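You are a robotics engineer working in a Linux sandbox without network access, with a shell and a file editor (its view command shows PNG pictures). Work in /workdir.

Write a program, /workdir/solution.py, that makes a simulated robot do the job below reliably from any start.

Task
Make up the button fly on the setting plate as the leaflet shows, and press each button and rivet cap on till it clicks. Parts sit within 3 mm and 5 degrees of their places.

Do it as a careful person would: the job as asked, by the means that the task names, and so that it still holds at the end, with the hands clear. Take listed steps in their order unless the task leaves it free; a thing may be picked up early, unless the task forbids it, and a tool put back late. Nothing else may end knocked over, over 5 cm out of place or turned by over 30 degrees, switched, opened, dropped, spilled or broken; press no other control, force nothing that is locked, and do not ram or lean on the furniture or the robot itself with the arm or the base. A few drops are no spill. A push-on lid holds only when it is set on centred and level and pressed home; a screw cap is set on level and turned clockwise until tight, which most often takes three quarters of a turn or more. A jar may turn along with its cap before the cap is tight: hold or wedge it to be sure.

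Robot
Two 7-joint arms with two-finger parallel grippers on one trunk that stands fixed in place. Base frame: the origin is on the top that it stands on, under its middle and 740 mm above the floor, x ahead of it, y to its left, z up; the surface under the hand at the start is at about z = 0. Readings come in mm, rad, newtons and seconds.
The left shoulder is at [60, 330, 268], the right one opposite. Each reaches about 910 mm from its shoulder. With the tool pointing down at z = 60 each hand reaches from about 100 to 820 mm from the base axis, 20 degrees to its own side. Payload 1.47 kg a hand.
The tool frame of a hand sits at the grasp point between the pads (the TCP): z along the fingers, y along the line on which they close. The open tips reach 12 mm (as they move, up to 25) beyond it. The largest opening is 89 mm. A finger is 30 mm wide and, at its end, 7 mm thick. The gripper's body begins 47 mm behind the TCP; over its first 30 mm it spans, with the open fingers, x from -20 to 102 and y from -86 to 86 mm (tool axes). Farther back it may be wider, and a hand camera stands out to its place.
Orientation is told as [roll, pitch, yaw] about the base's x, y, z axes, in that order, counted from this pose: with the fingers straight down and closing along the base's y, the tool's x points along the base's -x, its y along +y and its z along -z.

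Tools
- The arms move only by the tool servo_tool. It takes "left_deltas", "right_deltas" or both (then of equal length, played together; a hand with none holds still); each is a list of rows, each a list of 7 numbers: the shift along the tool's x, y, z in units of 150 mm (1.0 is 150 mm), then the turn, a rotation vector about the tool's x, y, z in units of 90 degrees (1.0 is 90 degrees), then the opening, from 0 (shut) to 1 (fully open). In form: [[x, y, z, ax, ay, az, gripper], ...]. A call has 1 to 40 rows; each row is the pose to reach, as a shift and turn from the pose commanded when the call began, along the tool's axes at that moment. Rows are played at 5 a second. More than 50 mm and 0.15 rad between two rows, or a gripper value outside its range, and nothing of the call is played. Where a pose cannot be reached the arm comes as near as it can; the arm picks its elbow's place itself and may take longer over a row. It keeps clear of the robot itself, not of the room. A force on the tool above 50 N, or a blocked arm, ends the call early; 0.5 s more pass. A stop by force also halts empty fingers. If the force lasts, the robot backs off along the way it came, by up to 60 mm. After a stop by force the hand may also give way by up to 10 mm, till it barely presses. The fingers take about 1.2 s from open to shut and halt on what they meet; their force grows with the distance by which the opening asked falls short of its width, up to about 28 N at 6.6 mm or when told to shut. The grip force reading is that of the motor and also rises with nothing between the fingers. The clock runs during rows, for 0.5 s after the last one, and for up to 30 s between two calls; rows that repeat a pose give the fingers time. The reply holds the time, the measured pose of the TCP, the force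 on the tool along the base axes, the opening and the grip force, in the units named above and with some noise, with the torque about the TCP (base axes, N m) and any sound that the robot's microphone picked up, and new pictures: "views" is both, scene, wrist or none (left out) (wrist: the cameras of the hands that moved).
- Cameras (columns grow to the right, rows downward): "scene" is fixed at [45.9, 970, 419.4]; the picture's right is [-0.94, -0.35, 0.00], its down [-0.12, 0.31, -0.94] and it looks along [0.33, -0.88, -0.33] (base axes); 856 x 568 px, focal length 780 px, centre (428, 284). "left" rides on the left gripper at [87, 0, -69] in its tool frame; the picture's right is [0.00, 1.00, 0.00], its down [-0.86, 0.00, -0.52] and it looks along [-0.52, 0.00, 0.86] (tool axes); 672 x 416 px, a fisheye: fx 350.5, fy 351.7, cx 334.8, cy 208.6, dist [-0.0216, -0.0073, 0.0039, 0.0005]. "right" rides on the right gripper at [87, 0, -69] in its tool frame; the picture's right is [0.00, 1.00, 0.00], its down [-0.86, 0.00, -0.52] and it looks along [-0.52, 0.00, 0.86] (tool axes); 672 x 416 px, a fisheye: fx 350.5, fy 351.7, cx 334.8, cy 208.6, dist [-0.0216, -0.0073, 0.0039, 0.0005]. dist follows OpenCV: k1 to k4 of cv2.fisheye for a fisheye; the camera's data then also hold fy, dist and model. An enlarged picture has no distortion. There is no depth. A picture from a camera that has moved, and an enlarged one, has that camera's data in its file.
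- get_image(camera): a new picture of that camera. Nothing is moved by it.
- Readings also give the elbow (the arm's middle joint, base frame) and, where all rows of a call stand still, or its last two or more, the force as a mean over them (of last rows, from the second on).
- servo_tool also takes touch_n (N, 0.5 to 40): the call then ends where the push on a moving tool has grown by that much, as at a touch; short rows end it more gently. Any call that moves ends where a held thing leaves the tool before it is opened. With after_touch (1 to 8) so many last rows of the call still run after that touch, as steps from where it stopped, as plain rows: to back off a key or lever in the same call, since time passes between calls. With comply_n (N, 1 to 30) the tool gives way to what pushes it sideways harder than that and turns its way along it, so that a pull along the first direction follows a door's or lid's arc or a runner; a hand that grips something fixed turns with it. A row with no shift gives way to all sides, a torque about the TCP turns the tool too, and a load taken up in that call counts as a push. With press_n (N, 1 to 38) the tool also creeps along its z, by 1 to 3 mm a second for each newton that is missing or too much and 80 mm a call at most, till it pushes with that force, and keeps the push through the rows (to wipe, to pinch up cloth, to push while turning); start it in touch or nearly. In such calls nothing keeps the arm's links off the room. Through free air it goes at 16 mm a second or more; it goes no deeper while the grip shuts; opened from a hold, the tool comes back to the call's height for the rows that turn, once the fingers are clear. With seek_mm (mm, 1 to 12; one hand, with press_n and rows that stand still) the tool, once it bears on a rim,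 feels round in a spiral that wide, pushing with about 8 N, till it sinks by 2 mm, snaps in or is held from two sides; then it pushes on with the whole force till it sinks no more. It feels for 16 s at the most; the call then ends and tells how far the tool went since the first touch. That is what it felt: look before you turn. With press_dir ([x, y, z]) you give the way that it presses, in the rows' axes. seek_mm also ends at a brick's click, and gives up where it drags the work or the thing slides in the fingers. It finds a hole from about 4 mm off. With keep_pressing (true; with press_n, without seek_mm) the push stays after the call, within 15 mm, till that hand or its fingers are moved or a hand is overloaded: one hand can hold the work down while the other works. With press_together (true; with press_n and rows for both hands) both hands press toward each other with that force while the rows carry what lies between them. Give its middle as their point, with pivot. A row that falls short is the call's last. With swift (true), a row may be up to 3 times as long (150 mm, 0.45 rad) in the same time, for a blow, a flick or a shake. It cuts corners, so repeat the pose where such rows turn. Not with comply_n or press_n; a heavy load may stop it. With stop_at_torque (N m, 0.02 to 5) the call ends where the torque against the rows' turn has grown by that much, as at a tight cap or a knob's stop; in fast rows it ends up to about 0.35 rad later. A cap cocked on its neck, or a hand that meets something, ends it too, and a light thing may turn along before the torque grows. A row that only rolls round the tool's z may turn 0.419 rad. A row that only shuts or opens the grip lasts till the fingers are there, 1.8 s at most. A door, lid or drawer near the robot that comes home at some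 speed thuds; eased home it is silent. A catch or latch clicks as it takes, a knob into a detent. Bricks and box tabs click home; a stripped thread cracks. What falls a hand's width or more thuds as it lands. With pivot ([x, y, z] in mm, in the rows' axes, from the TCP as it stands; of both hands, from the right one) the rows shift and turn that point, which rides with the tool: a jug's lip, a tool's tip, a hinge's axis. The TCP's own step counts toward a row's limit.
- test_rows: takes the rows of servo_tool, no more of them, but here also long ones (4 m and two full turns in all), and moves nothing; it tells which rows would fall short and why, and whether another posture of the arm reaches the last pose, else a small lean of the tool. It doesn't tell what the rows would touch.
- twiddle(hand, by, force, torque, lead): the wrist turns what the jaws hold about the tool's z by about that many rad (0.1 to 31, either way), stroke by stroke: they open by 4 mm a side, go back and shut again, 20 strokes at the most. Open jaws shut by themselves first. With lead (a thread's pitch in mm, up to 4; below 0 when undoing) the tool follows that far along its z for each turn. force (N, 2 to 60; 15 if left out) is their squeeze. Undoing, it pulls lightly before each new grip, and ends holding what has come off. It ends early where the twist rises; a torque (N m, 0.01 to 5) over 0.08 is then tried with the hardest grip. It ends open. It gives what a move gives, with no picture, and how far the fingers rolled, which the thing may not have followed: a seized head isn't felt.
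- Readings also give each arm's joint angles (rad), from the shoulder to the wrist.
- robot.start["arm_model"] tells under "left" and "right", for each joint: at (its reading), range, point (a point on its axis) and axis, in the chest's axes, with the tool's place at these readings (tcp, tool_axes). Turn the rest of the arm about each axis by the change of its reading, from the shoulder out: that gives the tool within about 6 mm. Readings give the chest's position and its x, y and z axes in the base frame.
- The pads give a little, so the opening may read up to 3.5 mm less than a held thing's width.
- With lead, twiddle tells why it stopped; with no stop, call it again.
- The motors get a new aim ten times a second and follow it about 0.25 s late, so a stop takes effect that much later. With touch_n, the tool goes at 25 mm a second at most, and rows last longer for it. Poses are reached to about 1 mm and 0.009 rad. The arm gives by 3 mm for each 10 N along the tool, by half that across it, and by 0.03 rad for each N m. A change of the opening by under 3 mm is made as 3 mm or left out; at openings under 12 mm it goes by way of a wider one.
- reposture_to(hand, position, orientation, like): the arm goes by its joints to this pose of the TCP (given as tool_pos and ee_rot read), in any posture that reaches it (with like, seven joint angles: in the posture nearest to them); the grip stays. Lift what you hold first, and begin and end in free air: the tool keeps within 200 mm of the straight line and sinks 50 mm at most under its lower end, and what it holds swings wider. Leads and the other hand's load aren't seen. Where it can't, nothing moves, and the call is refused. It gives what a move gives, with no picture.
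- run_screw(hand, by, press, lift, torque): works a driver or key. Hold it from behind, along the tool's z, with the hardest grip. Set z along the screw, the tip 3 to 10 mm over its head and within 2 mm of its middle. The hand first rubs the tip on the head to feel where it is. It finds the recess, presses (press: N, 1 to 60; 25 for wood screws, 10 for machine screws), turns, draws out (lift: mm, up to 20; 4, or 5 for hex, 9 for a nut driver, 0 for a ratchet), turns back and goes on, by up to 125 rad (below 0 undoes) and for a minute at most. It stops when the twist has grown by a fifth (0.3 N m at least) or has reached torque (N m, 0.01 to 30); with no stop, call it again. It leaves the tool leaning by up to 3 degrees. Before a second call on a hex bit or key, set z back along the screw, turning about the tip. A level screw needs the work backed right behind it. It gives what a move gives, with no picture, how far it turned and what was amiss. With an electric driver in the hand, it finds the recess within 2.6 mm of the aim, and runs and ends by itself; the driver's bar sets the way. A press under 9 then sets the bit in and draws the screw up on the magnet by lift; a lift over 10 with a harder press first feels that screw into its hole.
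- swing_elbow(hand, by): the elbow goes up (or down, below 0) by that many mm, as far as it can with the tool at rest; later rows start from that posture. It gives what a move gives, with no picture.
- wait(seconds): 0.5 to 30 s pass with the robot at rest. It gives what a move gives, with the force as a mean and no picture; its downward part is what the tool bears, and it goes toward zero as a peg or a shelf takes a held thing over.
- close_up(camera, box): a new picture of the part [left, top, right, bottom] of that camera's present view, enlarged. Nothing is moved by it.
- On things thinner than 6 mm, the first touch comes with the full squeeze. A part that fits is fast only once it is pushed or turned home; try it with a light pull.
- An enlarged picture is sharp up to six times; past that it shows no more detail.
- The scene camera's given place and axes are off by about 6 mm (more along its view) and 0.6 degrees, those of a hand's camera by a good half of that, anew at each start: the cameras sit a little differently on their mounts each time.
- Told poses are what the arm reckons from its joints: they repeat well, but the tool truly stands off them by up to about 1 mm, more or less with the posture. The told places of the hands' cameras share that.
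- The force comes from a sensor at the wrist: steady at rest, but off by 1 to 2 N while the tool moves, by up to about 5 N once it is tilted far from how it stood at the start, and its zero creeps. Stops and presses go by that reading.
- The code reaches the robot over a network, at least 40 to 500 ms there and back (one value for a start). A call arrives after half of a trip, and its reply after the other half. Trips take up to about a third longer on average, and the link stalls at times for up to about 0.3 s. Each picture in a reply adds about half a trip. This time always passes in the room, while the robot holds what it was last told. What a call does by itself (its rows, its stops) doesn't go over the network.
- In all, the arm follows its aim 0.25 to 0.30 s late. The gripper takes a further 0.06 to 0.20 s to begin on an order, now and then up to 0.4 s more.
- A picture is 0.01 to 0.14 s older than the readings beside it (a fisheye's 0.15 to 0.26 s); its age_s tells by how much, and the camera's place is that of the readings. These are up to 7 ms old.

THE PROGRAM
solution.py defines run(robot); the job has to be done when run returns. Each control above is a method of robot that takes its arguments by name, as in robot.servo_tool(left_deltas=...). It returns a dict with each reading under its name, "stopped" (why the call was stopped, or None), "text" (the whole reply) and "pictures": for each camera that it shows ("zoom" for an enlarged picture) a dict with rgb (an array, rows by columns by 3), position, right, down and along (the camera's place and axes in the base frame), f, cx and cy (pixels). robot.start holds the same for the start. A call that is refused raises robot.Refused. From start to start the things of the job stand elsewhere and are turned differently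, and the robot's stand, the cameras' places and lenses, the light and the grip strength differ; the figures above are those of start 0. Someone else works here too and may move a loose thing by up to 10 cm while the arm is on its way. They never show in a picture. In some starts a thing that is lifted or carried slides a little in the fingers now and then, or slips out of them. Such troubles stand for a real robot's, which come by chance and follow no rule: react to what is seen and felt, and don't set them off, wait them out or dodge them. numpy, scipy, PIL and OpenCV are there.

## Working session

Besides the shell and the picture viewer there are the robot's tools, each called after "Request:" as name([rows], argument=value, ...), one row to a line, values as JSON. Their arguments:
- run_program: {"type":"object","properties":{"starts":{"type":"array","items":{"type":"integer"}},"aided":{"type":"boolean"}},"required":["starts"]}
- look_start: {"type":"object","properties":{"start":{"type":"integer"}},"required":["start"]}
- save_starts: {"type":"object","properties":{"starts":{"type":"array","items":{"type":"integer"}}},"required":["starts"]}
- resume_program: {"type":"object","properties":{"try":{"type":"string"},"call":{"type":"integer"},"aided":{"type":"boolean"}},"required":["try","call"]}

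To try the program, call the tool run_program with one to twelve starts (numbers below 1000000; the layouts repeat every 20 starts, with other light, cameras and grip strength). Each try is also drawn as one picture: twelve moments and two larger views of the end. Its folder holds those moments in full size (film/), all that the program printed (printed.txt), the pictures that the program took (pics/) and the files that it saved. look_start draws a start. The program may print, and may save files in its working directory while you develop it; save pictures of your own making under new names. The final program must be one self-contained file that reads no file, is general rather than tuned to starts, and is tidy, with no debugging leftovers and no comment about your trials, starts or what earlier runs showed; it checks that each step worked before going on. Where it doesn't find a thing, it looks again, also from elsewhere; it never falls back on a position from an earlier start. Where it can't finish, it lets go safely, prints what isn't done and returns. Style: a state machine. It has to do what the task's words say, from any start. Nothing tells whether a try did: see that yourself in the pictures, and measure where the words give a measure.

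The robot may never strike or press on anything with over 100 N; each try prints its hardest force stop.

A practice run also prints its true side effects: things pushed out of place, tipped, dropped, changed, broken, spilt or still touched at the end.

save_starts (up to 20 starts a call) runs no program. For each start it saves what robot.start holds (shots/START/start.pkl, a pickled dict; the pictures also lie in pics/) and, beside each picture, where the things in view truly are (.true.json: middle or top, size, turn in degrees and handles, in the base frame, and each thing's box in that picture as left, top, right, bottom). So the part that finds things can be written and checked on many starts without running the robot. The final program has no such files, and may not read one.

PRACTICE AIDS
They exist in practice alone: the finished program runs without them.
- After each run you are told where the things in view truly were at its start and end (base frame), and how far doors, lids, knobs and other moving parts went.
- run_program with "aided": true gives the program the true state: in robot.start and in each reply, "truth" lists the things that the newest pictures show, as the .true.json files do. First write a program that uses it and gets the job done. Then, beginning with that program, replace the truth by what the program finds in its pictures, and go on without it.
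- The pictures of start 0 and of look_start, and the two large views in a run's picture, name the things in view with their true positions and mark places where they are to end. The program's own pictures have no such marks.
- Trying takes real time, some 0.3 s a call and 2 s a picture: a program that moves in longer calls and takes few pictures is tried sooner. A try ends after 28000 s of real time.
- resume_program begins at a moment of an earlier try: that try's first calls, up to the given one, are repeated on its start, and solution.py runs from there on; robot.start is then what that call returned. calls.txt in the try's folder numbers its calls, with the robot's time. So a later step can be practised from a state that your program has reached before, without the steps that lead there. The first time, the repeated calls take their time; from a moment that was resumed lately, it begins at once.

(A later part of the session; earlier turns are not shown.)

View /workdir/dev/m1.png

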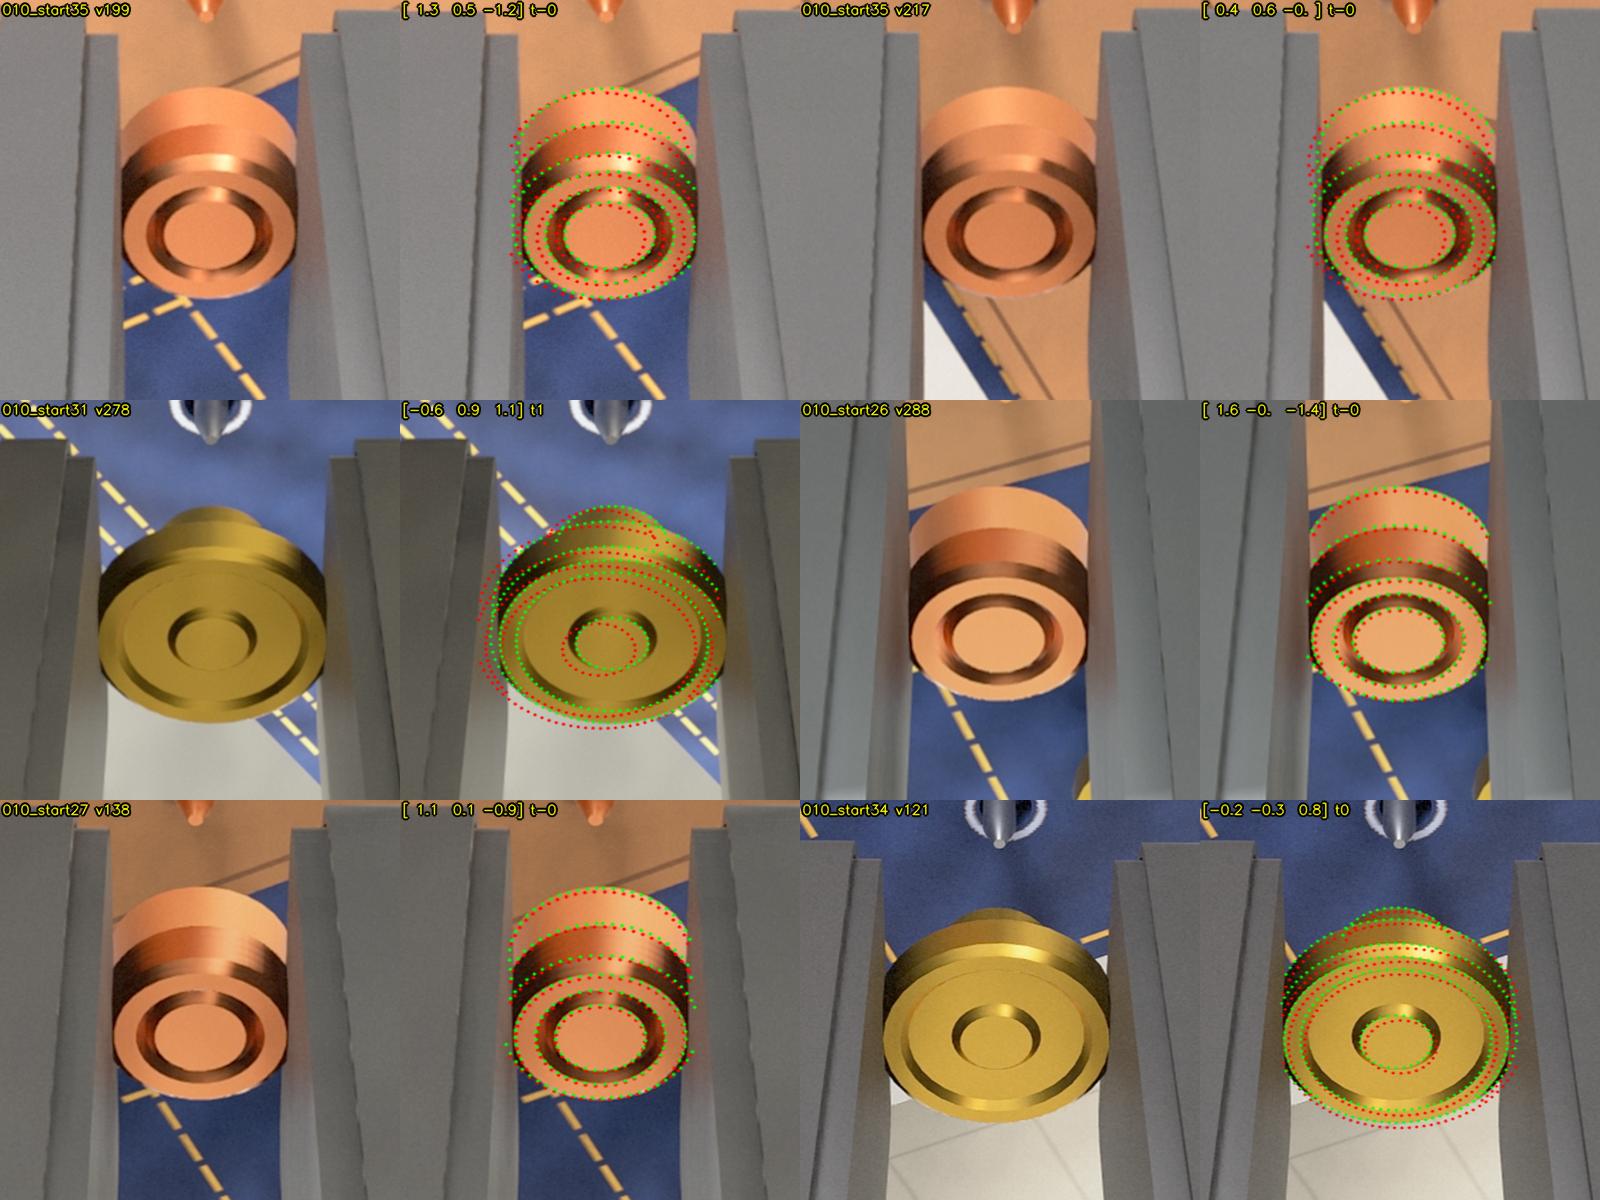

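```bash
cd /workdir/dev; wc -l src/*; cat src/00_head.py src/10_shapes.py src/20_vision.py
```

```text
   117 src/00_head.py
   136 src/10_shapes.py
   266 src/20_vision.py
   133 src/30_bench.py
   226 src/40_arm.py
   316 src/50_plan.py
   301 src/60_find.py
   414 src/70_job.py
    82 src/90_debug.py
     5 src/91_survey.py
    18 src/92_right.py
  2014 total
"""Make up the button fly on the setting plate.

The leaflet's order is: five tacks and two rivet posts into the plate's recesses, the denim over
them, the leather patch over the posts, then five buttons and two caps pressed on till they click.

Everything is found in the hand cameras' pictures by fitting the parts' outlines to edges. A part
that has fallen over is stood up on a free spot first. `Job` is the state machine.
Lengths are in mm, angles in rad, forces in N; poses are 4 x 4 matrices in the base frame.
"""
import collections
import contextlib
import functools
import itertools

import cv2
import numpy as np
from scipy.optimize import least_squares
from scipy.spatial.transform import Rotation

UP = np.array([0.0, 0.0, 1.0])
DOWN = np.diag([-1.0, 1.0, -1.0, 1.0])  # the tool with its fingers straight down
DEGREE = np.pi / 180
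inverse = np.linalg.inv


class Setback(Exception):
    """A step did not work; the job tidies up, looks again and goes on."""


class NoWay(Setback):
    """An arm cannot be brought to where it is wanted; nothing has come to harm."""


# --------------------------------------------------------------------------------------------
# Poses
# --------------------------------------------------------------------------------------------

def length(vectors):
    return np.linalg.norm(vectors, axis=-1)


def unit(vectors):
    return vectors / (length(vectors)[..., None] + 1e-12)


def shift(offsets):
    offsets = np.asarray(offsets, float)
    poses = np.tile(np.eye(4), offsets.shape[:-1] + (1, 1))
    poses[..., :3, 3] = offsets
    return poses


def turn(axis, angles):
    poses = np.tile(np.eye(4), np.shape(angles) + (1, 1))
    i, j = {"x": (1, 2), "y": (2, 0), "z": (0, 1)}[axis]
    poses[..., i, i] = poses[..., j, j] = np.cos(angles)
    poses[..., j, i], poses[..., i, j] = np.sin(angles), -np.sin(angles)
    return poses


def apply(poses, points):
    """The points carried by one pose, or a list of points carried by each of many poses."""
    origin = poses[:3, 3] if poses.ndim == 2 else poses[..., None, :3, 3]
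    return np.asarray(points) @ np.swapaxes(poses[..., :3, :3], -1, -2) + origin


def lowest(poses, points):
    return apply(poses, points)[..., 2].min(axis=-1)


def raised(pose, height):
    return shift(height * UP) @ pose


def nudged(pose, offset, rotation, pivot):
    """The pose turned about a pivot by a rotation vector, then shifted."""
    motion = np.eye(4)
    motion[:3, :3] = Rotation.from_rotvec(rotation).as_matrix()
    return shift(pivot + offset) @ motion @ shift(-pivot) @ pose


def rotation_between(first, second):
    """The rotation vector, in base axes, that takes the first pose's axes to the second's."""
    return Rotation.from_matrix(second[:3, :3] @ first[:3, :3].T).as_rotvec()


def along(axis):
    """A pose with this z axis and a level y axis."""
    return turn("z", np.arctan2(axis[1], axis[0])) @ turn("y", np.arccos(np.clip(axis[2], -1, 1)))


def tilt_of(poses):
    return np.arccos(np.clip(poses[..., 2, 2], -1, 1))


def yaw_of(pose):
    return np.arctan2(pose[1, 0], pose[0, 0])


def full_turn(count):
    return np.arange(count) * 2 * np.pi / count


def circle(count):
    angles = full_turn(count)
    return np.stack([np.cos(angles), np.sin(angles), np.zeros(count)], axis=1)


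def grid(xs, ys, z=0.0):
    return np.stack(np.broadcast_arrays(np.asarray(xs, float)[:, None], ys, z), axis=-1)


def spread(half, step):
    count = int(round(half / step))
    return np.arange(-count, count + 1) * step


# --------------------------------------------------------------------------------------------
# The shapes of the things
# --------------------------------------------------------------------------------------------

class Turned:
    """A small metal part, round about its z axis, with its origin in its underside.

    pieces: convex profiles as (height, radius); marks: circles that show as creases;
    bands: (height, width) where the fingers can hold it; steady: the tilt from which it still
    falls upright; bite: how far the fingertips go past the first band when it is fitted.
    """

    def __init__(self, name, metal, pieces, marks=(), bands=(), steady=0.0, bite=0.0):
        self.name, self.metal, self.marks, self.bands = name, metal, marks, bands
        self.steady, self.bite = steady, bite
        self.pieces = [np.array(piece, float) for piece in pieces]
        self.height, self.radius = np.vstack(self.pieces).max(axis=0)
        self.middle = UP * self.height / 2
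        self.cloud = np.vstack([h * UP + r * circle(24) for h, r in np.vstack(self.pieces)])

    def outline(self, pose, eye):
        """Points, tangents and weights (1 on the silhouette) of the edges that the eye sees."""
        sight = unit(apply(inverse(pose), eye) - self.middle)
        points, tangents, weights = self._edges(2 * int(np.arccos(sight[2]) / DEGREE / 2) + 1)
        facing = pose @ turn("z", np.arctan2(sight[1], sight[0]))
        return apply(facing, points), tangents @ facing[:3, :3].T, weights

    @functools.lru_cache(maxsize=None)
    def _edges(self, degrees):
        across, side, sight = turn("y", degrees * DEGREE)[:3, :3].T
        points, tangents = [], []
        for piece in self.pieces:
            cloud = np.vstack([h * UP + r * circle(72) for h, r in piece])
            flat = np.stack([cloud @ across, cloud @ side], axis=1)
            hull = cv2.convexHull(flat.astype(np.float32), returnPoints=False)[:, 0]
            hull = np.append(hull, hull[0])
            run = np.append(0, np.cumsum(length(np.diff(flat[hull], axis=0))))
            stops = np.arange(0.3, run[-1], 0.6)
            points.append(np.stack([np.interp(stops, run, c) for c in cloud[hull].T], axis=1))
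            tangents.append(np.diff(cloud[hull], axis=0)[np.searchsorted(run, stops) - 1])
        on_hulls = sum(map(len, points))
        for h, r in self.marks:
            spokes = circle(int(10 * r))
            points.append(h * UP + r * spokes)
            tangents.append(np.cross(UP, spokes))
        points, tangents = np.vstack(points), np.vstack(tangents)
        depths = spread(20, 0.25)
        rays = points[:, None] + depths[:, None] * sight
        within = np.zeros(rays.shape[:2], bool)
        for piece in self.pieces:
            radius = np.interp(rays[..., 2], piece[:, 0], piece[:, 1], left=0, right=0)
            within |= (length(rays[..., :2]) < radius - 0.1) & (abs(depths) > 0.3)
        shown = ~within[:, depths > 0].any(axis=1)
        doubled = length(np.cross(points[:, None] - points, sight)) < 0.35
        shown &= ~(np.tril(doubled, -1) & shown).any(axis=1)
        weights = np.where(within.any(axis=1), 0.8, 1.0)
        weights[on_hulls:] = 0.5
        return points[shown], tangents[shown], weights[shown]


class Flat:
    """A flat thing with its origin in its top face.

    corners: its outline, anticlockwise; frame: a closed line printed on it;
    holes, radii: the circles that show round each hole.
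    """

    def __init__(self, name, thickness, corners, frame=(), holes=(), radii=(), rimmed=True):
        self.name, self.thickness, self.radii = name, thickness, radii
        self.corners = np.array([(x, y, 0.0) for x, y in corners])
        self.holes = np.array([(x, y, 0.0) for x, y in holes])
        self.cloud = np.vstack([self.corners, self.corners - thickness * UP])
        self.low, self.high = self.cloud.min(axis=0), self.cloud.max(axis=0)
        self.middle = (self.low + self.high) / 2 * (1, 1, 0)
        self.radius = length(self.high - self.middle)
        lines = [self._line(self.corners)] if rimmed else []
        lines += [self._line(np.array([(x, y, 0.0) for x, y in frame]))] if frame else []
        for hole, circles in zip(self.holes, radii):
            lines += [(hole + r * circle(36), np.cross(UP, circle(36))) for r in circles]
        self.points, self.tangents = (np.vstack(a) for a in zip(*lines))
        self.rim = np.arange(len(lines[0][0]) if rimmed else 0)

    @staticmethod
    def _line(corners):
        sides = np.roll(corners, -1, axis=0) - corners
        counts = np.ceil(length(sides) / min(5, length(sides).sum() / 100)).astype(int)
        points = [corner + side * (np.arange(count)[:, None] + 0.5) / count
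                  for corner, side, count in zip(corners, sides, counts)]
        return np.vstack(points), np.repeat(unit(sides), counts, axis=0)

    def outline(self, pose, eye):
        """Points, tangents and weights of the edges that show from the eye."""
        sight = apply(inverse(pose), eye) - self.points[self.rim]
        facing = self.rim[(np.cross(self.tangents[self.rim], UP) * sight).sum(axis=1) > 0]
        points = self.points.copy()
        points[facing] -= self.thickness * UP
        return apply(pose, points), self.tangents @ pose[:3, :3].T, np.ones(len(points))


def oblong(x0, x1, y0, y1):
    return [(x0, y0), (x1, y0), (x1, y1), (x0, y1)]


TACK = Turned("tack", "steel", [[(0, 6), (1.5, 6)], [(1.5, 1.5), (9.3, 1.5), (12, 0.35)]],
              marks=[(0, 6), (1.5, 6)],
              bands=[(6.5, 3), (0.75, 12)], steady=45 * DEGREE, bite=3.0)
POST = Turned("rivet post", "copper", [[(0, 5), (1.5, 5)], [(1.5, 1.5), (11.2, 1.5), (14, 0.3)]],
              marks=[(0, 5), (1.5, 5)],
              bands=[(6.5, 3), (0.75, 10)], steady=35 * DEGREE, bite=3.0)
BUTTON = Turned("button", "brass",
                [[(0, 4.75), (6, 4.75)], [(6, 8.2), (7.2, 9.5), (10, 9.5), (10.6, 8.7)]],
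                marks=[(0, 4.75), (0, 2.7), (10, 9.5), (10.6, 8.7), (10.6, 7.45), (10.6, 2.8)],
                bands=[(8.5, 19), (0.6, 9.5)], steady=18 * DEGREE, bite=4.5)
CAP = Turned("rivet cap", "copper",
             [[(0, 5.9), (3, 5.55)], [(3, 5.55), (3.4, 6), (6.2, 6), (7, 5.2)]],
             marks=[(0, 5.9), (0, 2.7), (6.2, 6), (7, 5.2), (7, 3.95), (7, 2.75)],
             bands=[(4.5, 12), (2, 12)], steady=35 * DEGREE, bite=2.7)

ROW = [(0, -38.0 * k) for k in range(5)]
PAIR = [(-45.0, 0), (-87.0, 0)]
RECESS = 2.0
PLATE = Flat("setting plate", 12, oblong(-115, 34, -185, 34), holes=ROW + PAIR,
             radii=[(8.3, 9.5)] * 5 + [(7.3, 8.5)] * 2, rimmed=False)
DENIM = Flat("denim", 4, [(-21, -175), (21, -175), (21, 21), (-112, 21), (-112, -21), (-21, -21)],
             holes=ROW + PAIR, radii=[(2.8, 3.7)] * 7)
PATCH = Flat("leather patch", 3, oblong(-34, 34, -17, 17), holes=[(-21, 0), (21, 0)],
             radii=[(2.6,)] * 2)
MAT = Flat("mat", 9, oblong(-150, 150, -338, 338), frame=oblong(-147, 147, -335, 335))
LEAFLET = Flat("leaflet", 3, oblong(0, 300, -210, 210))
LEAFLET_SLOPE = 60 * DEGREE
PLATE_TOP = MAT.thickness + PLATE.thickness
SMALL = (TACK, POST, BUTTON, CAP)
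PINS = (TACK, POST)
SHAFTS = {pin: Turned(pin.name, pin.metal, pin.pieces[1:]) for pin in PINS}


# --------------------------------------------------------------------------------------------
# Seeing
# --------------------------------------------------------------------------------------------

def pixels_of(lens, rays):
    """Where rays in a camera's own axes (right, down, along) show in its picture."""
    if lens.get("model") == "fisheye":
        off_axis = length(rays[..., :2]) + 1e-9
        angle = np.arctan2(off_axis, rays[..., 2])
        scale = angle * np.polyval(np.append(1, lens["dist"])[::-1], angle ** 2) / off_axis
    else:
        scale = 1 / np.maximum(rays[..., 2], 1e-3)
    focal = (lens["f"], lens.get("fy") or lens["f"])
    return rays[..., :2] * scale[..., None] * focal + (lens["cx"], lens["cy"])


class View:
    """A picture, the camera's pose, and the solids that may hide things in it.

    Colours are kept as logarithms (brightness, red over green, green over blue), so that
    differences between them do not depend on the light.
    """

    def __init__(self, picture, camera, screens):
        self.lens = {key: picture.get(key) for key in ("model", "dist", "f", "fy", "cx", "cy")}
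        self.camera, self.eye, self.screens = camera, camera[:3, 3], screens
        red, green, blue = np.log(np.asarray(picture["rgb"], np.float32) + 14).transpose(2, 0, 1)
        self.colours = np.dstack([(red + green + blue) / 3, red - green, green - blue])

    def pixels(self, points):
        return pixels_of(self.lens, apply(inverse(self.camera), points))

    def grain(self, point):
        """The size of a pixel at this point."""
        return length(point - self.eye) / self.lens["f"]

    def frames(self, points, margin=2):
        """Whether the points fall in the picture, short of a fisheye's dark corners."""
        pixels = self.pixels(points)
        size = np.array(self.colours.shape[1::-1])
        return (((pixels >= margin) & (pixels < size - margin)).all(axis=-1)
                & (unit(points - self.eye) @ self.camera[:3, 2] > 0.55))

    def sees(self, points, margin=2):
        return self.frames(points, margin) & ~self.screens.hide(self.eye, points)

    def sample(self, points, blur):
        """The colours at a two-dimensional array of points, blurred by so many pixels."""
        pixels = self.pixels(points).astype(np.float32)
        size = np.array(self.colours.shape[1::-1])
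        low = np.clip(pixels.min(axis=(0, 1)) - 3 * blur - 1, 0, size - 2).astype(int)
        high = np.clip(pixels.max(axis=(0, 1)) + 3 * blur + 2, low + 2, size).astype(int)
        crop = cv2.GaussianBlur(self.colours[low[1]:high[1], low[0]:high[0]], (0, 0), blur)
        return cv2.remap(crop, pixels - low.astype(np.float32), None, cv2.INTER_LINEAR,
                         borderMode=cv2.BORDER_REPLICATE)

    def edge_field(self, points):
        """On a square grid of points: how clear an edge is (0 to 1) and, as the complex
        number's angle, twice the angle at which it runs."""
        middle = points.mean(axis=(0, 1))
        stride = length(points[1, 0] - points[0, 0]) / self.grain(middle)
        first, second = np.gradient(self.sample(points, max(0.6, stride / 2)), axis=(0, 1))
        energy = (first ** 2 + second ** 2).sum(axis=2) + (0.03 * min(1, stride)) ** 2
        return (-((first + 1j * second) ** 2).sum(axis=2) / energy).astype(np.complex64)

    def edge_gaps(self, points, normals, window):
        """How far along its normal each point is from an edge nearby that runs the same way,
        and how sure that is."""
        grain = self.grain(points.mean(axis=0))
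        blur = max(0.7, 0.07 / grain, window / grain / 6)
        step = blur * grain * 0.7
        offsets = spread(3 * window + 2 * step, step)
        lines = points[:, None] + offsets[:, None] * normals[:, None]
        aside = 1.5 * step * unit(np.cross(normals, points - self.eye))[:, None]
        left, right = np.split(self.sample(np.vstack([lines + aside, lines - aside]), blur), 2)
        colours = (left + right) / 2
        slope = length(colours[:, 2:] - colours[:, :-2])
        before, here, after = slope[:, :-2], slope[:, 1:-1], slope[:, 2:]
        bend = np.minimum(before - 2 * here + after, -1e-6)
        gaps = offsets[2:-2] + step * np.clip((before - after) / (2 * bend), -1, 1)
        askew = length(left - right)[:, 2:-2] / (here + 1e-6)
        near = np.exp(-0.5 * (gaps / window) ** 2 - 2 * askew ** 2) * (here > before) * (here >= after)
        votes = (near * here) ** 2
        gap = (votes * gaps).sum(axis=1) / (votes.sum(axis=1) + 1e-12)
        faint = 0.012 + 2 * np.quantile(slope, 0.25)
        return gap, (near * here ** 2 / (here ** 2 + min(faint, 0.04) ** 2)).max(axis=1)


class Match:
    """A fitted pose, the share of the outline found in the last view, and the weight of all
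    the outline that was found less that of the outline that was missed."""

    def __init__(self, shape, pose, share, evidence):
        self.shape, self.pose, self.share, self.evidence = shape, pose, share, evidence
        self.middle = apply(pose, shape.middle)


def fit(shape, pose, views, slack, capture, axes=np.eye(3), slips=()):
    """Draw a shape's outline onto the edges in the views, from up to `capture` mm away.

    slack: how far the pose may be off along and about each of the axes;
    slips: how each earlier view shows it shifted against the last one, which gives the pose.
    """
    errors = np.append(np.zeros(6), slips)
    prior = np.diag(np.append(slack, np.ones(len(errors) - 6)) ** -2.0)
    for window in np.append(np.geomspace(capture, 0.2, 7), [0.2] * 3):
        pivot = apply(pose, shape.middle)
        matrix, vector, evidence = prior.copy(), -prior @ errors, 0.0
        for k, view in enumerate(views):
            own = slice(6 + 3 * k, 9 + 3 * k)
            offset = np.zeros(3) if k == len(views) - 1 else errors[own]
            points, tangents, weights = shape.outline(pose, view.eye)
            seen = view.sees(points + offset)
            if seen.sum() < 6:
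                share = 0.0
                continue
            points, weights = points[seen], weights[seen]
            normals = unit(np.cross(points - view.eye, tangents[seen]))
            width = max(window, view.grain(pivot))
            gaps, trust = view.edge_gaps(points + offset, normals, width)
            rows = np.zeros((len(points), len(errors)))
            rows[:, :3], rows[:, 3:6] = normals @ axes, np.cross(points - pivot, normals) @ axes
            if k < len(views) - 1:
                rows[:, own] = normals
            weighted = rows.T * (weights * trust / width ** 2)
            matrix += weighted @ rows
            vector += weighted @ gaps
            share = weights @ trust / weights.sum()
            evidence += weights @ (trust - 0.4) / len(views)
        change = np.linalg.solve(matrix, vector)
        errors += change
        pose = nudged(pose, axes @ change[:3], axes @ change[3:6], pivot)
    return Match(shape, pose, share, evidence)


def stoutest(matches):
    return max(matches, key=lambda match: match.evidence)


def fit_among(shape, poses, view, slack, capture, axes=np.eye(3)):
    """The best of the fits that begin at these poses."""
    return stoutest(fit(shape, pose, [view], slack, capture, axes) for pose in poses)


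def clarity(shape, pose, view):
    """How much of a small part's silhouette shows as an edge; what is hidden counts as poor."""
    points, tangents, weights = shape.outline(pose, view.eye)
    points, tangents = points[weights == 1], tangents[weights == 1]
    _, trust = view.edge_gaps(points, unit(np.cross(points - view.eye, tangents)), 0.45)
    return np.where(view.sees(points), trust, 0.4).mean()


def directions(count):
    """So many directions spread evenly over the sphere."""
    z, angle = np.linspace(1, -1, count), np.arange(count) * np.pi * (3 - np.sqrt(5))
    return np.stack([np.sqrt(1 - z ** 2) * np.cos(angle), np.sqrt(1 - z ** 2) * np.sin(angle), z], 1)


def guess_turned(shape, axes, point, views, level):
    """The likeliest poses of a small part near a point, resting on a surface at this level,
    each with the slips of the earlier views."""
    step, span = 0.5, 26
    ticks = spread(span * step + 12, step)
    fields = []
    for view in views:
        plane = along(unit(view.eye - point))[:3, :2]
        field = view.edge_field(point + grid(ticks, ticks)[..., :2] @ plane.T)
        windows = np.lib.stride_tricks.sliding_window_view(field, (2 * span + 1,) * 2)
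        fields.append((view.eye, plane, windows))
    around, guesses = grid(spread(8, step), spread(8, step)), []
    leeway = (length(grid(spread(2, step), spread(2, step))) < 2.1).astype(np.uint8)
    for axis in axes:
        pose = shift(point) @ along(axis) @ shift(-shape.middle)
        offsets, scores = around + UP * (level - lowest(pose, shape.cloud)), []
        for eye, plane, windows in fields:
            points, tangents, weights = shape.outline(pose, eye)
            cells = np.rint((points - point) @ plane / step).astype(int) + len(windows) // 2
            kernel = (unit(tangents @ plane) @ (1, -1j)) ** 2 * weights / np.sqrt(weights.sum())
            match = np.tensordot(kernel.astype(np.complex64), windows[tuple(cells.T)], 1).real
            places = np.clip(np.rint(offsets @ plane / step).astype(int), -span, span) + span
            scores.append(match[places[..., 0], places[..., 1]])
        total = scores.pop() + sum(cv2.dilate(score, leeway) for score in scores)
        best = offsets[total == total.max()][0]
        near = length(offsets - best) < 2.1
        slips = [offsets[near][score[near].argmax()] - best for score in scores]
        guesses.append((total.max(), shift(best) @ pose, slips))
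    unlike = []
    for _, pose, slips in sorted(guesses, key=lambda guess: -guess[0]):
        if all(pose[:3, 2] @ other[:3, 2] < 0.93 for other, _ in unlike):
            unlike.append((pose, slips))
    return unlike[:5]


def guess_holed(shape, point, half, view):
    """The level pose, at the point's height, in which a flat thing's holes show best."""
    step = 0.7
    points = point + grid(spread(half, step), spread(half, step))
    field = view.edge_field(points)
    spokes = grid(spread(12, step), spread(12, step)) @ (1, 1j, 0)
    ring = sum(np.exp(-((abs(spokes) - radius) / step) ** 2) for radius in shape.radii[0])
    kernel = (-np.exp(2j * np.angle(spokes)) * ring / ring.sum()).astype(np.complex64)
    match = cv2.filter2D(field.real, -1, kernel.real) + cv2.filter2D(field.imag, -1, kernel.imag)
    peaks = match == cv2.dilate(match, np.ones((15, 15)))
    centres = points[peaks][np.argsort(-match[peaks])[:12]]
    poses = (shift(centres)[:, None, None] @ turn("z", full_turn(360))[:, None]
             @ shift(-shape.holes)).reshape(-1, 4, 4)
    cells = np.rint((apply(poses, shape.holes) - points[0, 0])[..., :2] / step).astype(int)
    cells = np.clip(cells, 0, len(points) - 1)
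    lenient = match + cv2.dilate(match, np.ones((7, 7)))
    return poses[lenient[cells[..., 0], cells[..., 1]].sum(axis=1).argmax()]


def clearest(shape, poses, view):
    """Of these poses of a large thing, the one in which its outline shows best."""
    points, normals = shape.points[shape.rim], np.cross(shape.tangents[shape.rim], UP)
    inside, outside = (view.sample(apply(poses, points + side * normals), 1) for side in (-1.5, 1.5))
    contrast = np.minimum(length(inside - outside), 0.25) * view.frames(apply(poses, points))
    return poses[contrast.sum(axis=1).argmax()]


def line_kernel(angle, size):
    kernel = np.zeros((size, size), np.uint8)
    reach = np.rint(size // 2 * np.array([np.cos(angle), np.sin(angle)])).astype(int)
    return cv2.line(kernel, (size // 2 - reach).tolist(), (size // 2 + reach).tolist(), 1)


def find_spots(view, points):
    """Small compact marks on a 1 mm grid of points, as (strength, point)."""
    colours = view.sample(points, 0.9)
    kernels = [line_kernel(angle, 31) for angle in full_turn(12) / 2]
    standing_out = np.zeros_like(colours)
    for signed in (colours, -colours):
        ground = np.max([cv2.morphologyEx(signed, cv2.MORPH_OPEN, k) for k in kernels], axis=0)
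        standing_out += signed - ground
    strength = cv2.GaussianBlur(length(standing_out), (0, 0), 3)
    strength -= cv2.GaussianBlur(np.minimum(strength, 2 * np.median(strength)), (0, 0), 15)
    peaks = (strength == cv2.dilate(strength, np.ones((15, 15)))) & (strength > 0.05)
    return list(zip(strength[peaks], points[peaks]))


def metal_at(view, point):
    """What a small part at this point is made of, by its colour against its surroundings."""
    offsets = grid(spread(24, 0.5), spread(24, 0.5))
    colours = view.sample(point + offsets, 1.5)
    colours -= np.median(colours[length(offsets) > 14], axis=0)
    _, red, yellow = colours[length(offsets) < 8].T
    if np.mean((yellow > 0.5) & (yellow > 1.8 * red)) > 0.25:
        return "brass"
    return "copper" if np.mean((red > 0.4) & (red > yellow)) > 0.06 else "steel"


def find_swatches(view, points, shape):
    """The middles of the areas, on a 1 mm grid, that have the denim's or the patch's colour."""
    colours = view.sample(points, 1.5)
    light, red, yellow = (colours - np.median(view.colours[::4, ::4], axis=(0, 1))).transpose(2, 0, 1)
    if shape is DENIM:
        mask = (yellow < -0.3) & (light < -0.3)
    else:
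        mask = (red > 0.28) & (red > 0.7 * yellow)
    mask = cv2.morphologyEx(mask.astype(np.uint8), cv2.MORPH_CLOSE, np.ones((9, 9)))
    mask = cv2.morphologyEx(mask, cv2.MORPH_OPEN, np.ones((19, 19)))
    count, labels = cv2.connectedComponents(mask)
    middles = [points[labels == label].mean(axis=0) for label in range(1, count)]
    return [middle for middle in middles if view.sees(middle + 12 * UP, margin=12)]
```

```bash
cd /workdir/dev; cat src/30_bench.py src/40_arm.py
```

```text
# --------------------------------------------------------------------------------------------
# What stands where
# --------------------------------------------------------------------------------------------

class Block:
    """A box between two corners of a frame, with its upright edges rounded."""

    def __init__(self, frame, low, high, rounding=0.0):
        low, high = np.array(low, float), np.array(high, float)
        self.to_own = inverse(frame @ shift((low + high) / 2))
        self.half, self.rounding = (high - low) / 2, rounding

    def distance(self, points):
        beyond = abs(apply(self.to_own, points)) - self.half
        x, y, z = beyond[..., 0] + self.rounding, beyond[..., 1] + self.rounding, beyond[..., 2]
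        return self._joined(self._joined(x, y) - self.rounding, z)

    @staticmethod
    def _joined(a, b):
        return np.where((a > 0) & (b > 0), np.sqrt(a * a + b * b), np.maximum(a, b))

    def hides(self, eye, points):
        start = apply(self.to_own, points)
        way = apply(self.to_own, eye) - start + 1e-9
        first, second = (-self.half - start) / way, (self.half - start) / way
        enter, leave = np.minimum(first, second).max(axis=-1), np.maximum(first, second).min(axis=-1)
        crossed = (enter < leave) & (leave > 0) & (enter < 1)
        if not self.rounding or not crossed.any():
            return crossed
        nearest = -(start * way)[..., :2].sum(axis=-1) / (way ** 2)[..., :2].sum(axis=-1)
        nearest = np.clip(nearest, np.maximum(enter, 0), np.minimum(leave, 1))
        return crossed & (self.distance(points + nearest[..., None] * (eye - points)) < 0.01)


def pillar(frame, radius, bottom, top):
    return Block(frame, (-radius, -radius, bottom), (radius, radius, top), radius)


class Solids:
    def __init__(self, blocks):
        self.blocks = list(blocks)

    def distance(self, points):
        return functools.reduce(np.minimum, (block.distance(points) for block in self.blocks))

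    def hide(self, eye, points):
        points = points + 1.5 * unit(eye - points)
        return np.any([block.hides(eye, points) for block in self.blocks], axis=0)

    def near(self, point, reach):
        return Solids(block for block in self.blocks if block.distance(point) < reach)


class Part:
    """A thing of the job: its pose, and the views that this rests on."""

    def __init__(self, shape, pose, views=()):
        self.shape, self.pose, self.views = shape, pose, list(views)

    @property
    def middle(self):
        return apply(self.pose, self.shape.middle)

    def blocks(self):
        if self.shape is DENIM:
            return [Block(self.pose, (-21, -175, -4), (21, 21, 0)),
                    Block(self.pose, (-112, -21, -4), (21, 21, 0))]
        if self.shape in SMALL:
            return [pillar(self.pose, piece[:, 1].max(), piece[0, 0], piece[-1, 0])
                    for piece in self.shape.pieces]
        return [Block(self.pose, self.shape.low, self.shape.high)]


# The wooden rests on which the denim and the patch are laid out, as x and y spans under them.
RESTS = {DENIM: [(-25, 25, -92, -84), (-25, 25, -3, 5), (-109, -59, -8, 0)],
         PATCH: [(-18, -11, -24, 24), (11, 18, -24, 24)]}
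REST_TOPS = {DENIM: MAT.thickness + 14, PATCH: MAT.thickness + 12}
FAR = 2000.0


class Bench:
    """The table, the robot's stand, and everything that has been found on the table."""

    def __init__(self, shoulders):
        base = np.eye(4)
        self.stand = [pillar(base, 20, 0, FAR), pillar(base, 48, 0, 60),
                      Block(base, (-110, -32, 45), (88, 32, 105))]
        for x, y, z in shoulders:
            self.stand += [pillar(shift((x, y, 0)), 66, 0, 14), pillar(shift((x, y, 0)), 48, 0, z)]
        self.fixed = self.stand + [Block(base, (-FAR, -FAR, -FAR), (FAR, FAR, 0))]
        # The arms keep within these bounds, where the room's walls may stand.
        self.bounds = [Block(base, (-FAR, -FAR, 0), (FAR, shoulders[:, 1].min() - 160, FAR)),
                       Block(base, (700, -FAR, 0), (FAR, FAR, FAR))]
        self.plate = self.mat = self.leaflet = None
        self.rests, self.loose, self.fitted = [], [], []
        self.homes = {}  # where the denim and the patch were first found

    def furniture(self):
        found = [thing for thing in (self.plate, self.mat, self.leaflet) if thing]
        return self.fixed + self.rests + [block for thing in found for block in thing.blocks()]

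    def blocks(self, without=None):
        parts = [part for part in self.loose + self.fitted if part is not without]
        return self.furniture() + self.bounds + [b for part in parts for b in part.blocks()]

    def supports(self, without=None):
        """All that a small part can lie on or be hidden by."""
        flat = [part for part in self.loose + self.fitted
                if part.shape not in SMALL and part is not without]
        return Solids(self.furniture() + [block for part in flat for block in part.blocks()])

    def level_at(self, points):
        """The height of the surface at these points."""
        heights = np.arange(0, 30.5, 0.5)
        column = np.asarray(points)[..., None, :] * (1, 1, 0) + (heights[:, None] - 0.25) * UP
        return ((self.supports().distance(column) < 0) * heights).max(axis=-1)

    def hit(self, eye, point):
        """Where a small part would be that shows at this point."""
        sight = (eye - point) / (eye - point)[2]
        line = point + np.outer(np.arange(36, 4, -1) - point[2], sight)
        return line[(self.supports().distance(line - 5.5 * UP) < 0).argmax()]

    def add(self, part):
        self.loose.append(part)
        shape = part.shape
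        if shape in RESTS and shape not in self.homes:
            self.homes[shape] = part.pose
            if abs(part.middle[2] - shape.thickness - REST_TOPS[shape]) < 1:
                self.rests += [Block(part.pose, (x0, y0, -20), (x1, y1, -shape.thickness))
                               for x0, x1, y0, y1 in RESTS[shape]]


# --------------------------------------------------------------------------------------------
# The arms
# --------------------------------------------------------------------------------------------

FULL_OPENING = 89.0
FINGER_HALF = 15.0
FINGER_THICKNESS = 7.0


def finger_reach(opening):
    """How far the fingertips stand out beyond the TCP; they swing on 55 mm links."""
    return np.sqrt(55.0 ** 2 - (opening / 2 - 8.5) ** 2) - 29.6


def finger_points(shut, opening):
    """Points, in the tool frame, on the space that the fingertips sweep between two openings."""
    outline = ([(x, 0) for x in np.linspace(-FINGER_HALF, FINGER_HALF, 11)]
               + [(x, back) for x in (-FINGER_HALF, 0, FINGER_HALF) for back in (2, 4.5, 7, 10, 15)])
    faces = [(shut / 2, shut), ((shut + opening) / 4 + FINGER_THICKNESS / 2, shut),
             (opening / 2 + FINGER_THICKNESS, opening)]
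    return np.array([(x, side * y, finger_reach(width) - back)
                     for x, back in outline for y, width in faces for side in (-1, 1)])


def hand_balls(opening):
    """Centres and radii, in the tool frame, of balls that cover the hand above its fingertips."""
    tip, gap = finger_reach(opening), opening / 2
    half = [(8, gap + 7, tip - 25, 8), (-8, gap + 7, tip - 25, 8), (8, gap + 9, tip - 41, 9),
            (-8, gap + 9, tip - 41, 9), (0, gap + 22, tip - 62, 19), (0, 30, -75, 26),
            (0, 16, -108, 39), (-47, 9, -95, 10), (-47, 9, -108, 10), (-47, 9, -121, 10),
            (0, 42, -170, 14)]
    balls = np.array([(x, side * y, z, r) for x, y, z, r in half for side in (-1, 1)]
                     + [(93, 0, -87, 23), (65, 0, -110, 16)])
    return balls[:, :3], balls[:, 3]


def hand_screens(pose, opening):
    """The blocks with which the hand hides things from its own camera."""
    tip, gap = finger_reach(opening), opening / 2 - 0.25
    sizes = [(FINGER_HALF + 0.4, 8, 0.4), (FINGER_HALF + 1, 15, -16), (22, 50, -46)]
    return [Block(pose @ turn("z", side), (-x, gap, -200), (x, gap + thickness, tip + end))
            for x, thickness, end in sizes for side in (0, np.pi)]


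class Chain:
    """An arm's joints and links. It solves for postures with the elbow upright."""

    RADII = np.array([54, 52, 50, 52, 54, 54, 48, 50, 46, 38, 44, 44, 46, 42, 41])
    ELBOW, WRIST = 4, 12  # the first ball of the forearm, and of the wrist

    def __init__(self, model, chest):
        self.at, self.limits = np.array(model["at"]), np.array(model["range"])
        self.points = apply(chest, model["point"])
        self.axes = unit(np.array(model["axis"]) @ chest[:3, :3].T)
        self.tool = shift(model["tcp"])
        self.tool[:3, :3] = np.array(model["tool_axes"]).T
        self.tool = chest @ self.tool
        self.shoulder = self.points[1]

    def forward(self, joints):
        """For rows of joint angles: the tool's poses, and a point and the axis of each joint."""
        carried = np.tile(np.eye(4), (len(joints), 1, 1))
        points, axes = [], []
        for angles, point, axis in zip((joints - self.at).T, self.points, self.axes):
            points.append(carried[:, :3, :3] @ point + carried[:, :3, 3])
            axes.append(carried[:, :3, :3] @ axis)
            frame = shift(point) @ along(axis)
            carried = carried @ frame @ turn("z", angles) @ inverse(frame)
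        return carried @ self.tool, np.stack(points, axis=1), np.stack(axes, axis=1)

    def solve(self, goals):
        """Joint angles for these tool poses, and whether each is within the arm's range."""
        way = goals[:, :3, 3] - 150 * goals[:, :3, 2] - self.shoulder
        joints = np.tile([0, 0.2, 0, 2.1, 0, 0.85, 0], (len(goals), 1))
        joints[:, 0] = np.arctan2(way[:, 1], way[:, 0]) * np.sign(self.axes[0, 2])
        used = [0, 1, 3, 4, 5]
        for _ in range(16):
            tools, points, axes = self.forward(joints)
            tcp, pointing = tools[:, None, :3, 3], tools[:, None, :3, 2]
            rates = np.concatenate([np.cross(axes, tcp - points) / 300, np.cross(axes, pointing)],
                                   axis=2)[:, used]
            error = np.hstack([(goals - tools)[:, :3, 3] / 300, (goals - tools)[:, :3, 2]])
            change = np.linalg.solve(rates @ rates.transpose(0, 2, 1) + 1e-3 * np.eye(5),
                                     rates @ error[..., None])[..., 0]
            joints[:, used] += change / np.maximum(1, 2.5 * abs(change).max(axis=1))[:, None]
        wanted = (tools[:, :3, :2] * goals[:, :3, :1]).sum(axis=1)
        roll_sense = np.sign(self.axes[6] @ self.tool[:3, 2])
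        joints[:, 6] = np.arctan2(wanted[:, 1], wanted[:, 0]) * roll_sense
        within = (joints > self.limits[:, 0] + 0.14) & (joints < self.limits[:, 1] - 0.14)
        return joints, within.all(axis=1) & (length(error) < 0.004) & (joints[:, 3] > 0.7)

    def balls(self, joints):
        """The tool's poses, and the centres of balls (RADII) that cover the links."""
        tools, points, axes = self.forward(joints)
        shoulder, top, elbow, wrist, flange = (points[:, k] for k in (1, 2, 3, 4, 6))
        out = axes * np.sign(self.shoulder[1])  # the housings bulge to the side
        upper, tool = unit(top - shoulder), tools[:, :3, 2]
        fore = axes[:, 4] * np.sign((axes[:, 4] * (wrist - elbow)).sum(axis=1))[:, None]
        return tools, np.stack([
            shoulder, shoulder - 75 * out[:, 1], shoulder + 90 * upper - 65 * out[:, 1],
            shoulder + 180 * upper, elbow, elbow + 80 * out[:, 3],
            wrist - 250 * fore + 65 * out[:, 3], wrist - 180 * fore,
            wrist - 120 * fore + 20 * out[:, 5], wrist - 60 * fore + 65 * out[:, 5],
            wrist + 60 * out[:, 5], wrist, flange - 105 * tool, flange - 50 * tool, flange], axis=1)

    def blocks(self, joints):
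        return [pillar(shift(centre), radius, -radius, radius)
                for centre, radius in zip(self.balls(joints[None])[1][0], self.RADII)]


def told_camera(picture):
    pose = shift(picture["position"])
    axes = np.array([picture["right"], picture["down"], picture["along"]]).T
    pose[:3, :3] = Rotation.from_matrix(axes).as_matrix()
    return pose


class Arm:
    """One arm: its readings, its moves and its camera.

    `aim` is the best guess of the pose last commanded, from which rows are counted.
    `bias` carries the arm's own readings into the frame that both arms share.
    """

    def __init__(self, robot, side):
        self.robot, self.side = robot, side
        chest = shift(robot.start["chest position"])
        chest[:3, :3] = np.array(robot.start["chest axes"]).T
        self.chain = Chain(robot.start["arm_model"][side], chest)
        self.bias, self.load = np.zeros(3), np.zeros((0, 3))
        self.clicked = self.parked = False
        self._read(robot.start)
        self.aim, self.opening = self.pose, min(self.width, FULL_OPENING)
        self.lens = robot.start["pictures"][side]
        self.mount = self.told_mount = inverse(self.pose) @ told_camera(self.lens)

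    def _read(self, reply):
        def reading(name):
            return np.array(reply[f"{self.side}_{name}"], float)

        self.pose = shift(reading("tool_pos") + self.bias)
        self.pose[:3, :3] = Rotation.from_euler("xyz", reading("ee_rot")).as_matrix() @ DOWN[:3, :3]
        self.joints, self.force = reading("joint angles"), reading("contact_force")
        self.width = float(reading("width"))
        sounds = " ".join(line for line in reply["text"].splitlines() if "heard" in line)
        self.clicked = self.clicked or "snap" in sounds or "click" in sounds

    def correct(self, offset):
        """Shift the frame in which this arm's readings are taken."""
        self.bias = self.bias + offset
        self.pose, self.aim = shift(offset) @ self.pose, shift(offset) @ self.aim

    def _call(self, control, **arguments):
        try:
            return getattr(self.robot, control)(**arguments)
        except self.robot.Refused as refusal:
            raise NoWay(f"{control} was refused: {refusal}") from refusal

    def move(self, *legs, opening=None, hold=0, touch=None, loaded=False):
        """Go straight through the legs, each (pose, mm a row). Tells whether a touch ended it."""
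        self.opening = self.opening if opening is None else opening
        poses, start = [], self.aim
        for goal, step in legs:
            way, rotation = (goal - start)[:3, 3], rotation_between(start, goal)
            count = int(np.ceil(max(length(way) / step, length(rotation) / 0.1, 1)))
            poses += [nudged(start, way * k / count, rotation * k / count, start[:3, 3])
                      for k in range(1, count + 1)]
            start = goal
        rows = [np.r_[relative[:3, 3] / 150, rotation_between(np.eye(4), relative) / (np.pi / 2),
                      self.opening / FULL_OPENING].tolist()
                for relative in inverse(self.aim) @ np.array(poses + [start] * hold or [start])]
        reply = self._call("servo_tool", **{f"{self.side}_deltas": rows},
                           **({"touch_n": touch} if touch else {}))
        self._read(reply)
        stopped = reply["stopped"] or ""
        miss = (self.pose - start)[:3, 3]
        if stopped or (length(miss) > 4 and not loaded):
            self.aim = self.pose
            if touch and "as much as was asked" in stopped:
                return True
            raise Setback(stopped or f"the {self.side} hand fell short")
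        trust = 0.0 if loaded else 0.3
        self.aim = nudged(start, trust * miss, trust * rotation_between(start, self.pose), start[:3, 3])
        return False

    def swing(self, goal, joints):
        """Go by the joints to this pose, in the posture given."""
        angles = Rotation.from_matrix((goal @ DOWN)[:3, :3]).as_euler("xyz")
        self.parked = False
        reply = self._call("reposture_to", hand=self.side, like=joints.tolist(),
                           position=(goal[:3, 3] - self.bias).tolist(), orientation=angles.tolist())
        self._read(reply)
        self.aim = goal
        if reply["stopped"] or length((self.pose - goal)[:3, 3]) > 5:
            self.aim = self.pose
            raise Setback(reply["stopped"] or f"the {self.side} arm fell short")

    def rest(self):
        """Let the arm come to rest, and read it again."""
        self._read(self._call("wait", seconds=0.5))

    def shot(self, points=None, margin=0.0):
        """A picture, whole or enlarged round the points, with the tool's pose as it was read."""
        if points is None:
            picture = self._call("get_image", camera=self.side)["pictures"][self.side]
        else:
            rays = apply(inverse(self.pose @ self.mount), np.reshape(points, (-1, 3)))
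            pixels = pixels_of(self.lens, rays)
            pad = 1.1 * margin * self.lens["f"] / length(rays).min()
            size = np.array(self.lens["rgb"].shape[1::-1])
            span = np.clip(np.ptp(pixels, axis=0) + 2 * pad, 112, size)
            corner = np.clip((pixels.min(axis=0) + pixels.max(axis=0) - span) / 2, 0, size - span)
            box = np.r_[corner, corner + span].astype(int).tolist()
            picture = self._call("close_up", camera=self.side, box=box)["pictures"]["zoom"]
        tool = told_camera(picture) @ inverse(self.told_mount)  # finer than the angles read
        tool[:3, 3] = self.pose[:3, 3] - self.bias
        self.pose = shift(self.bias) @ tool
        return picture, tool, self.joints, self.width

    def view(self, shot, screens):
        picture, tool, joints, width = shot
        tool = shift(self.bias) @ tool
        return View(picture, tool @ self.mount,
                    Solids(screens + hand_screens(tool, width) + self.chain.blocks(joints)))
```

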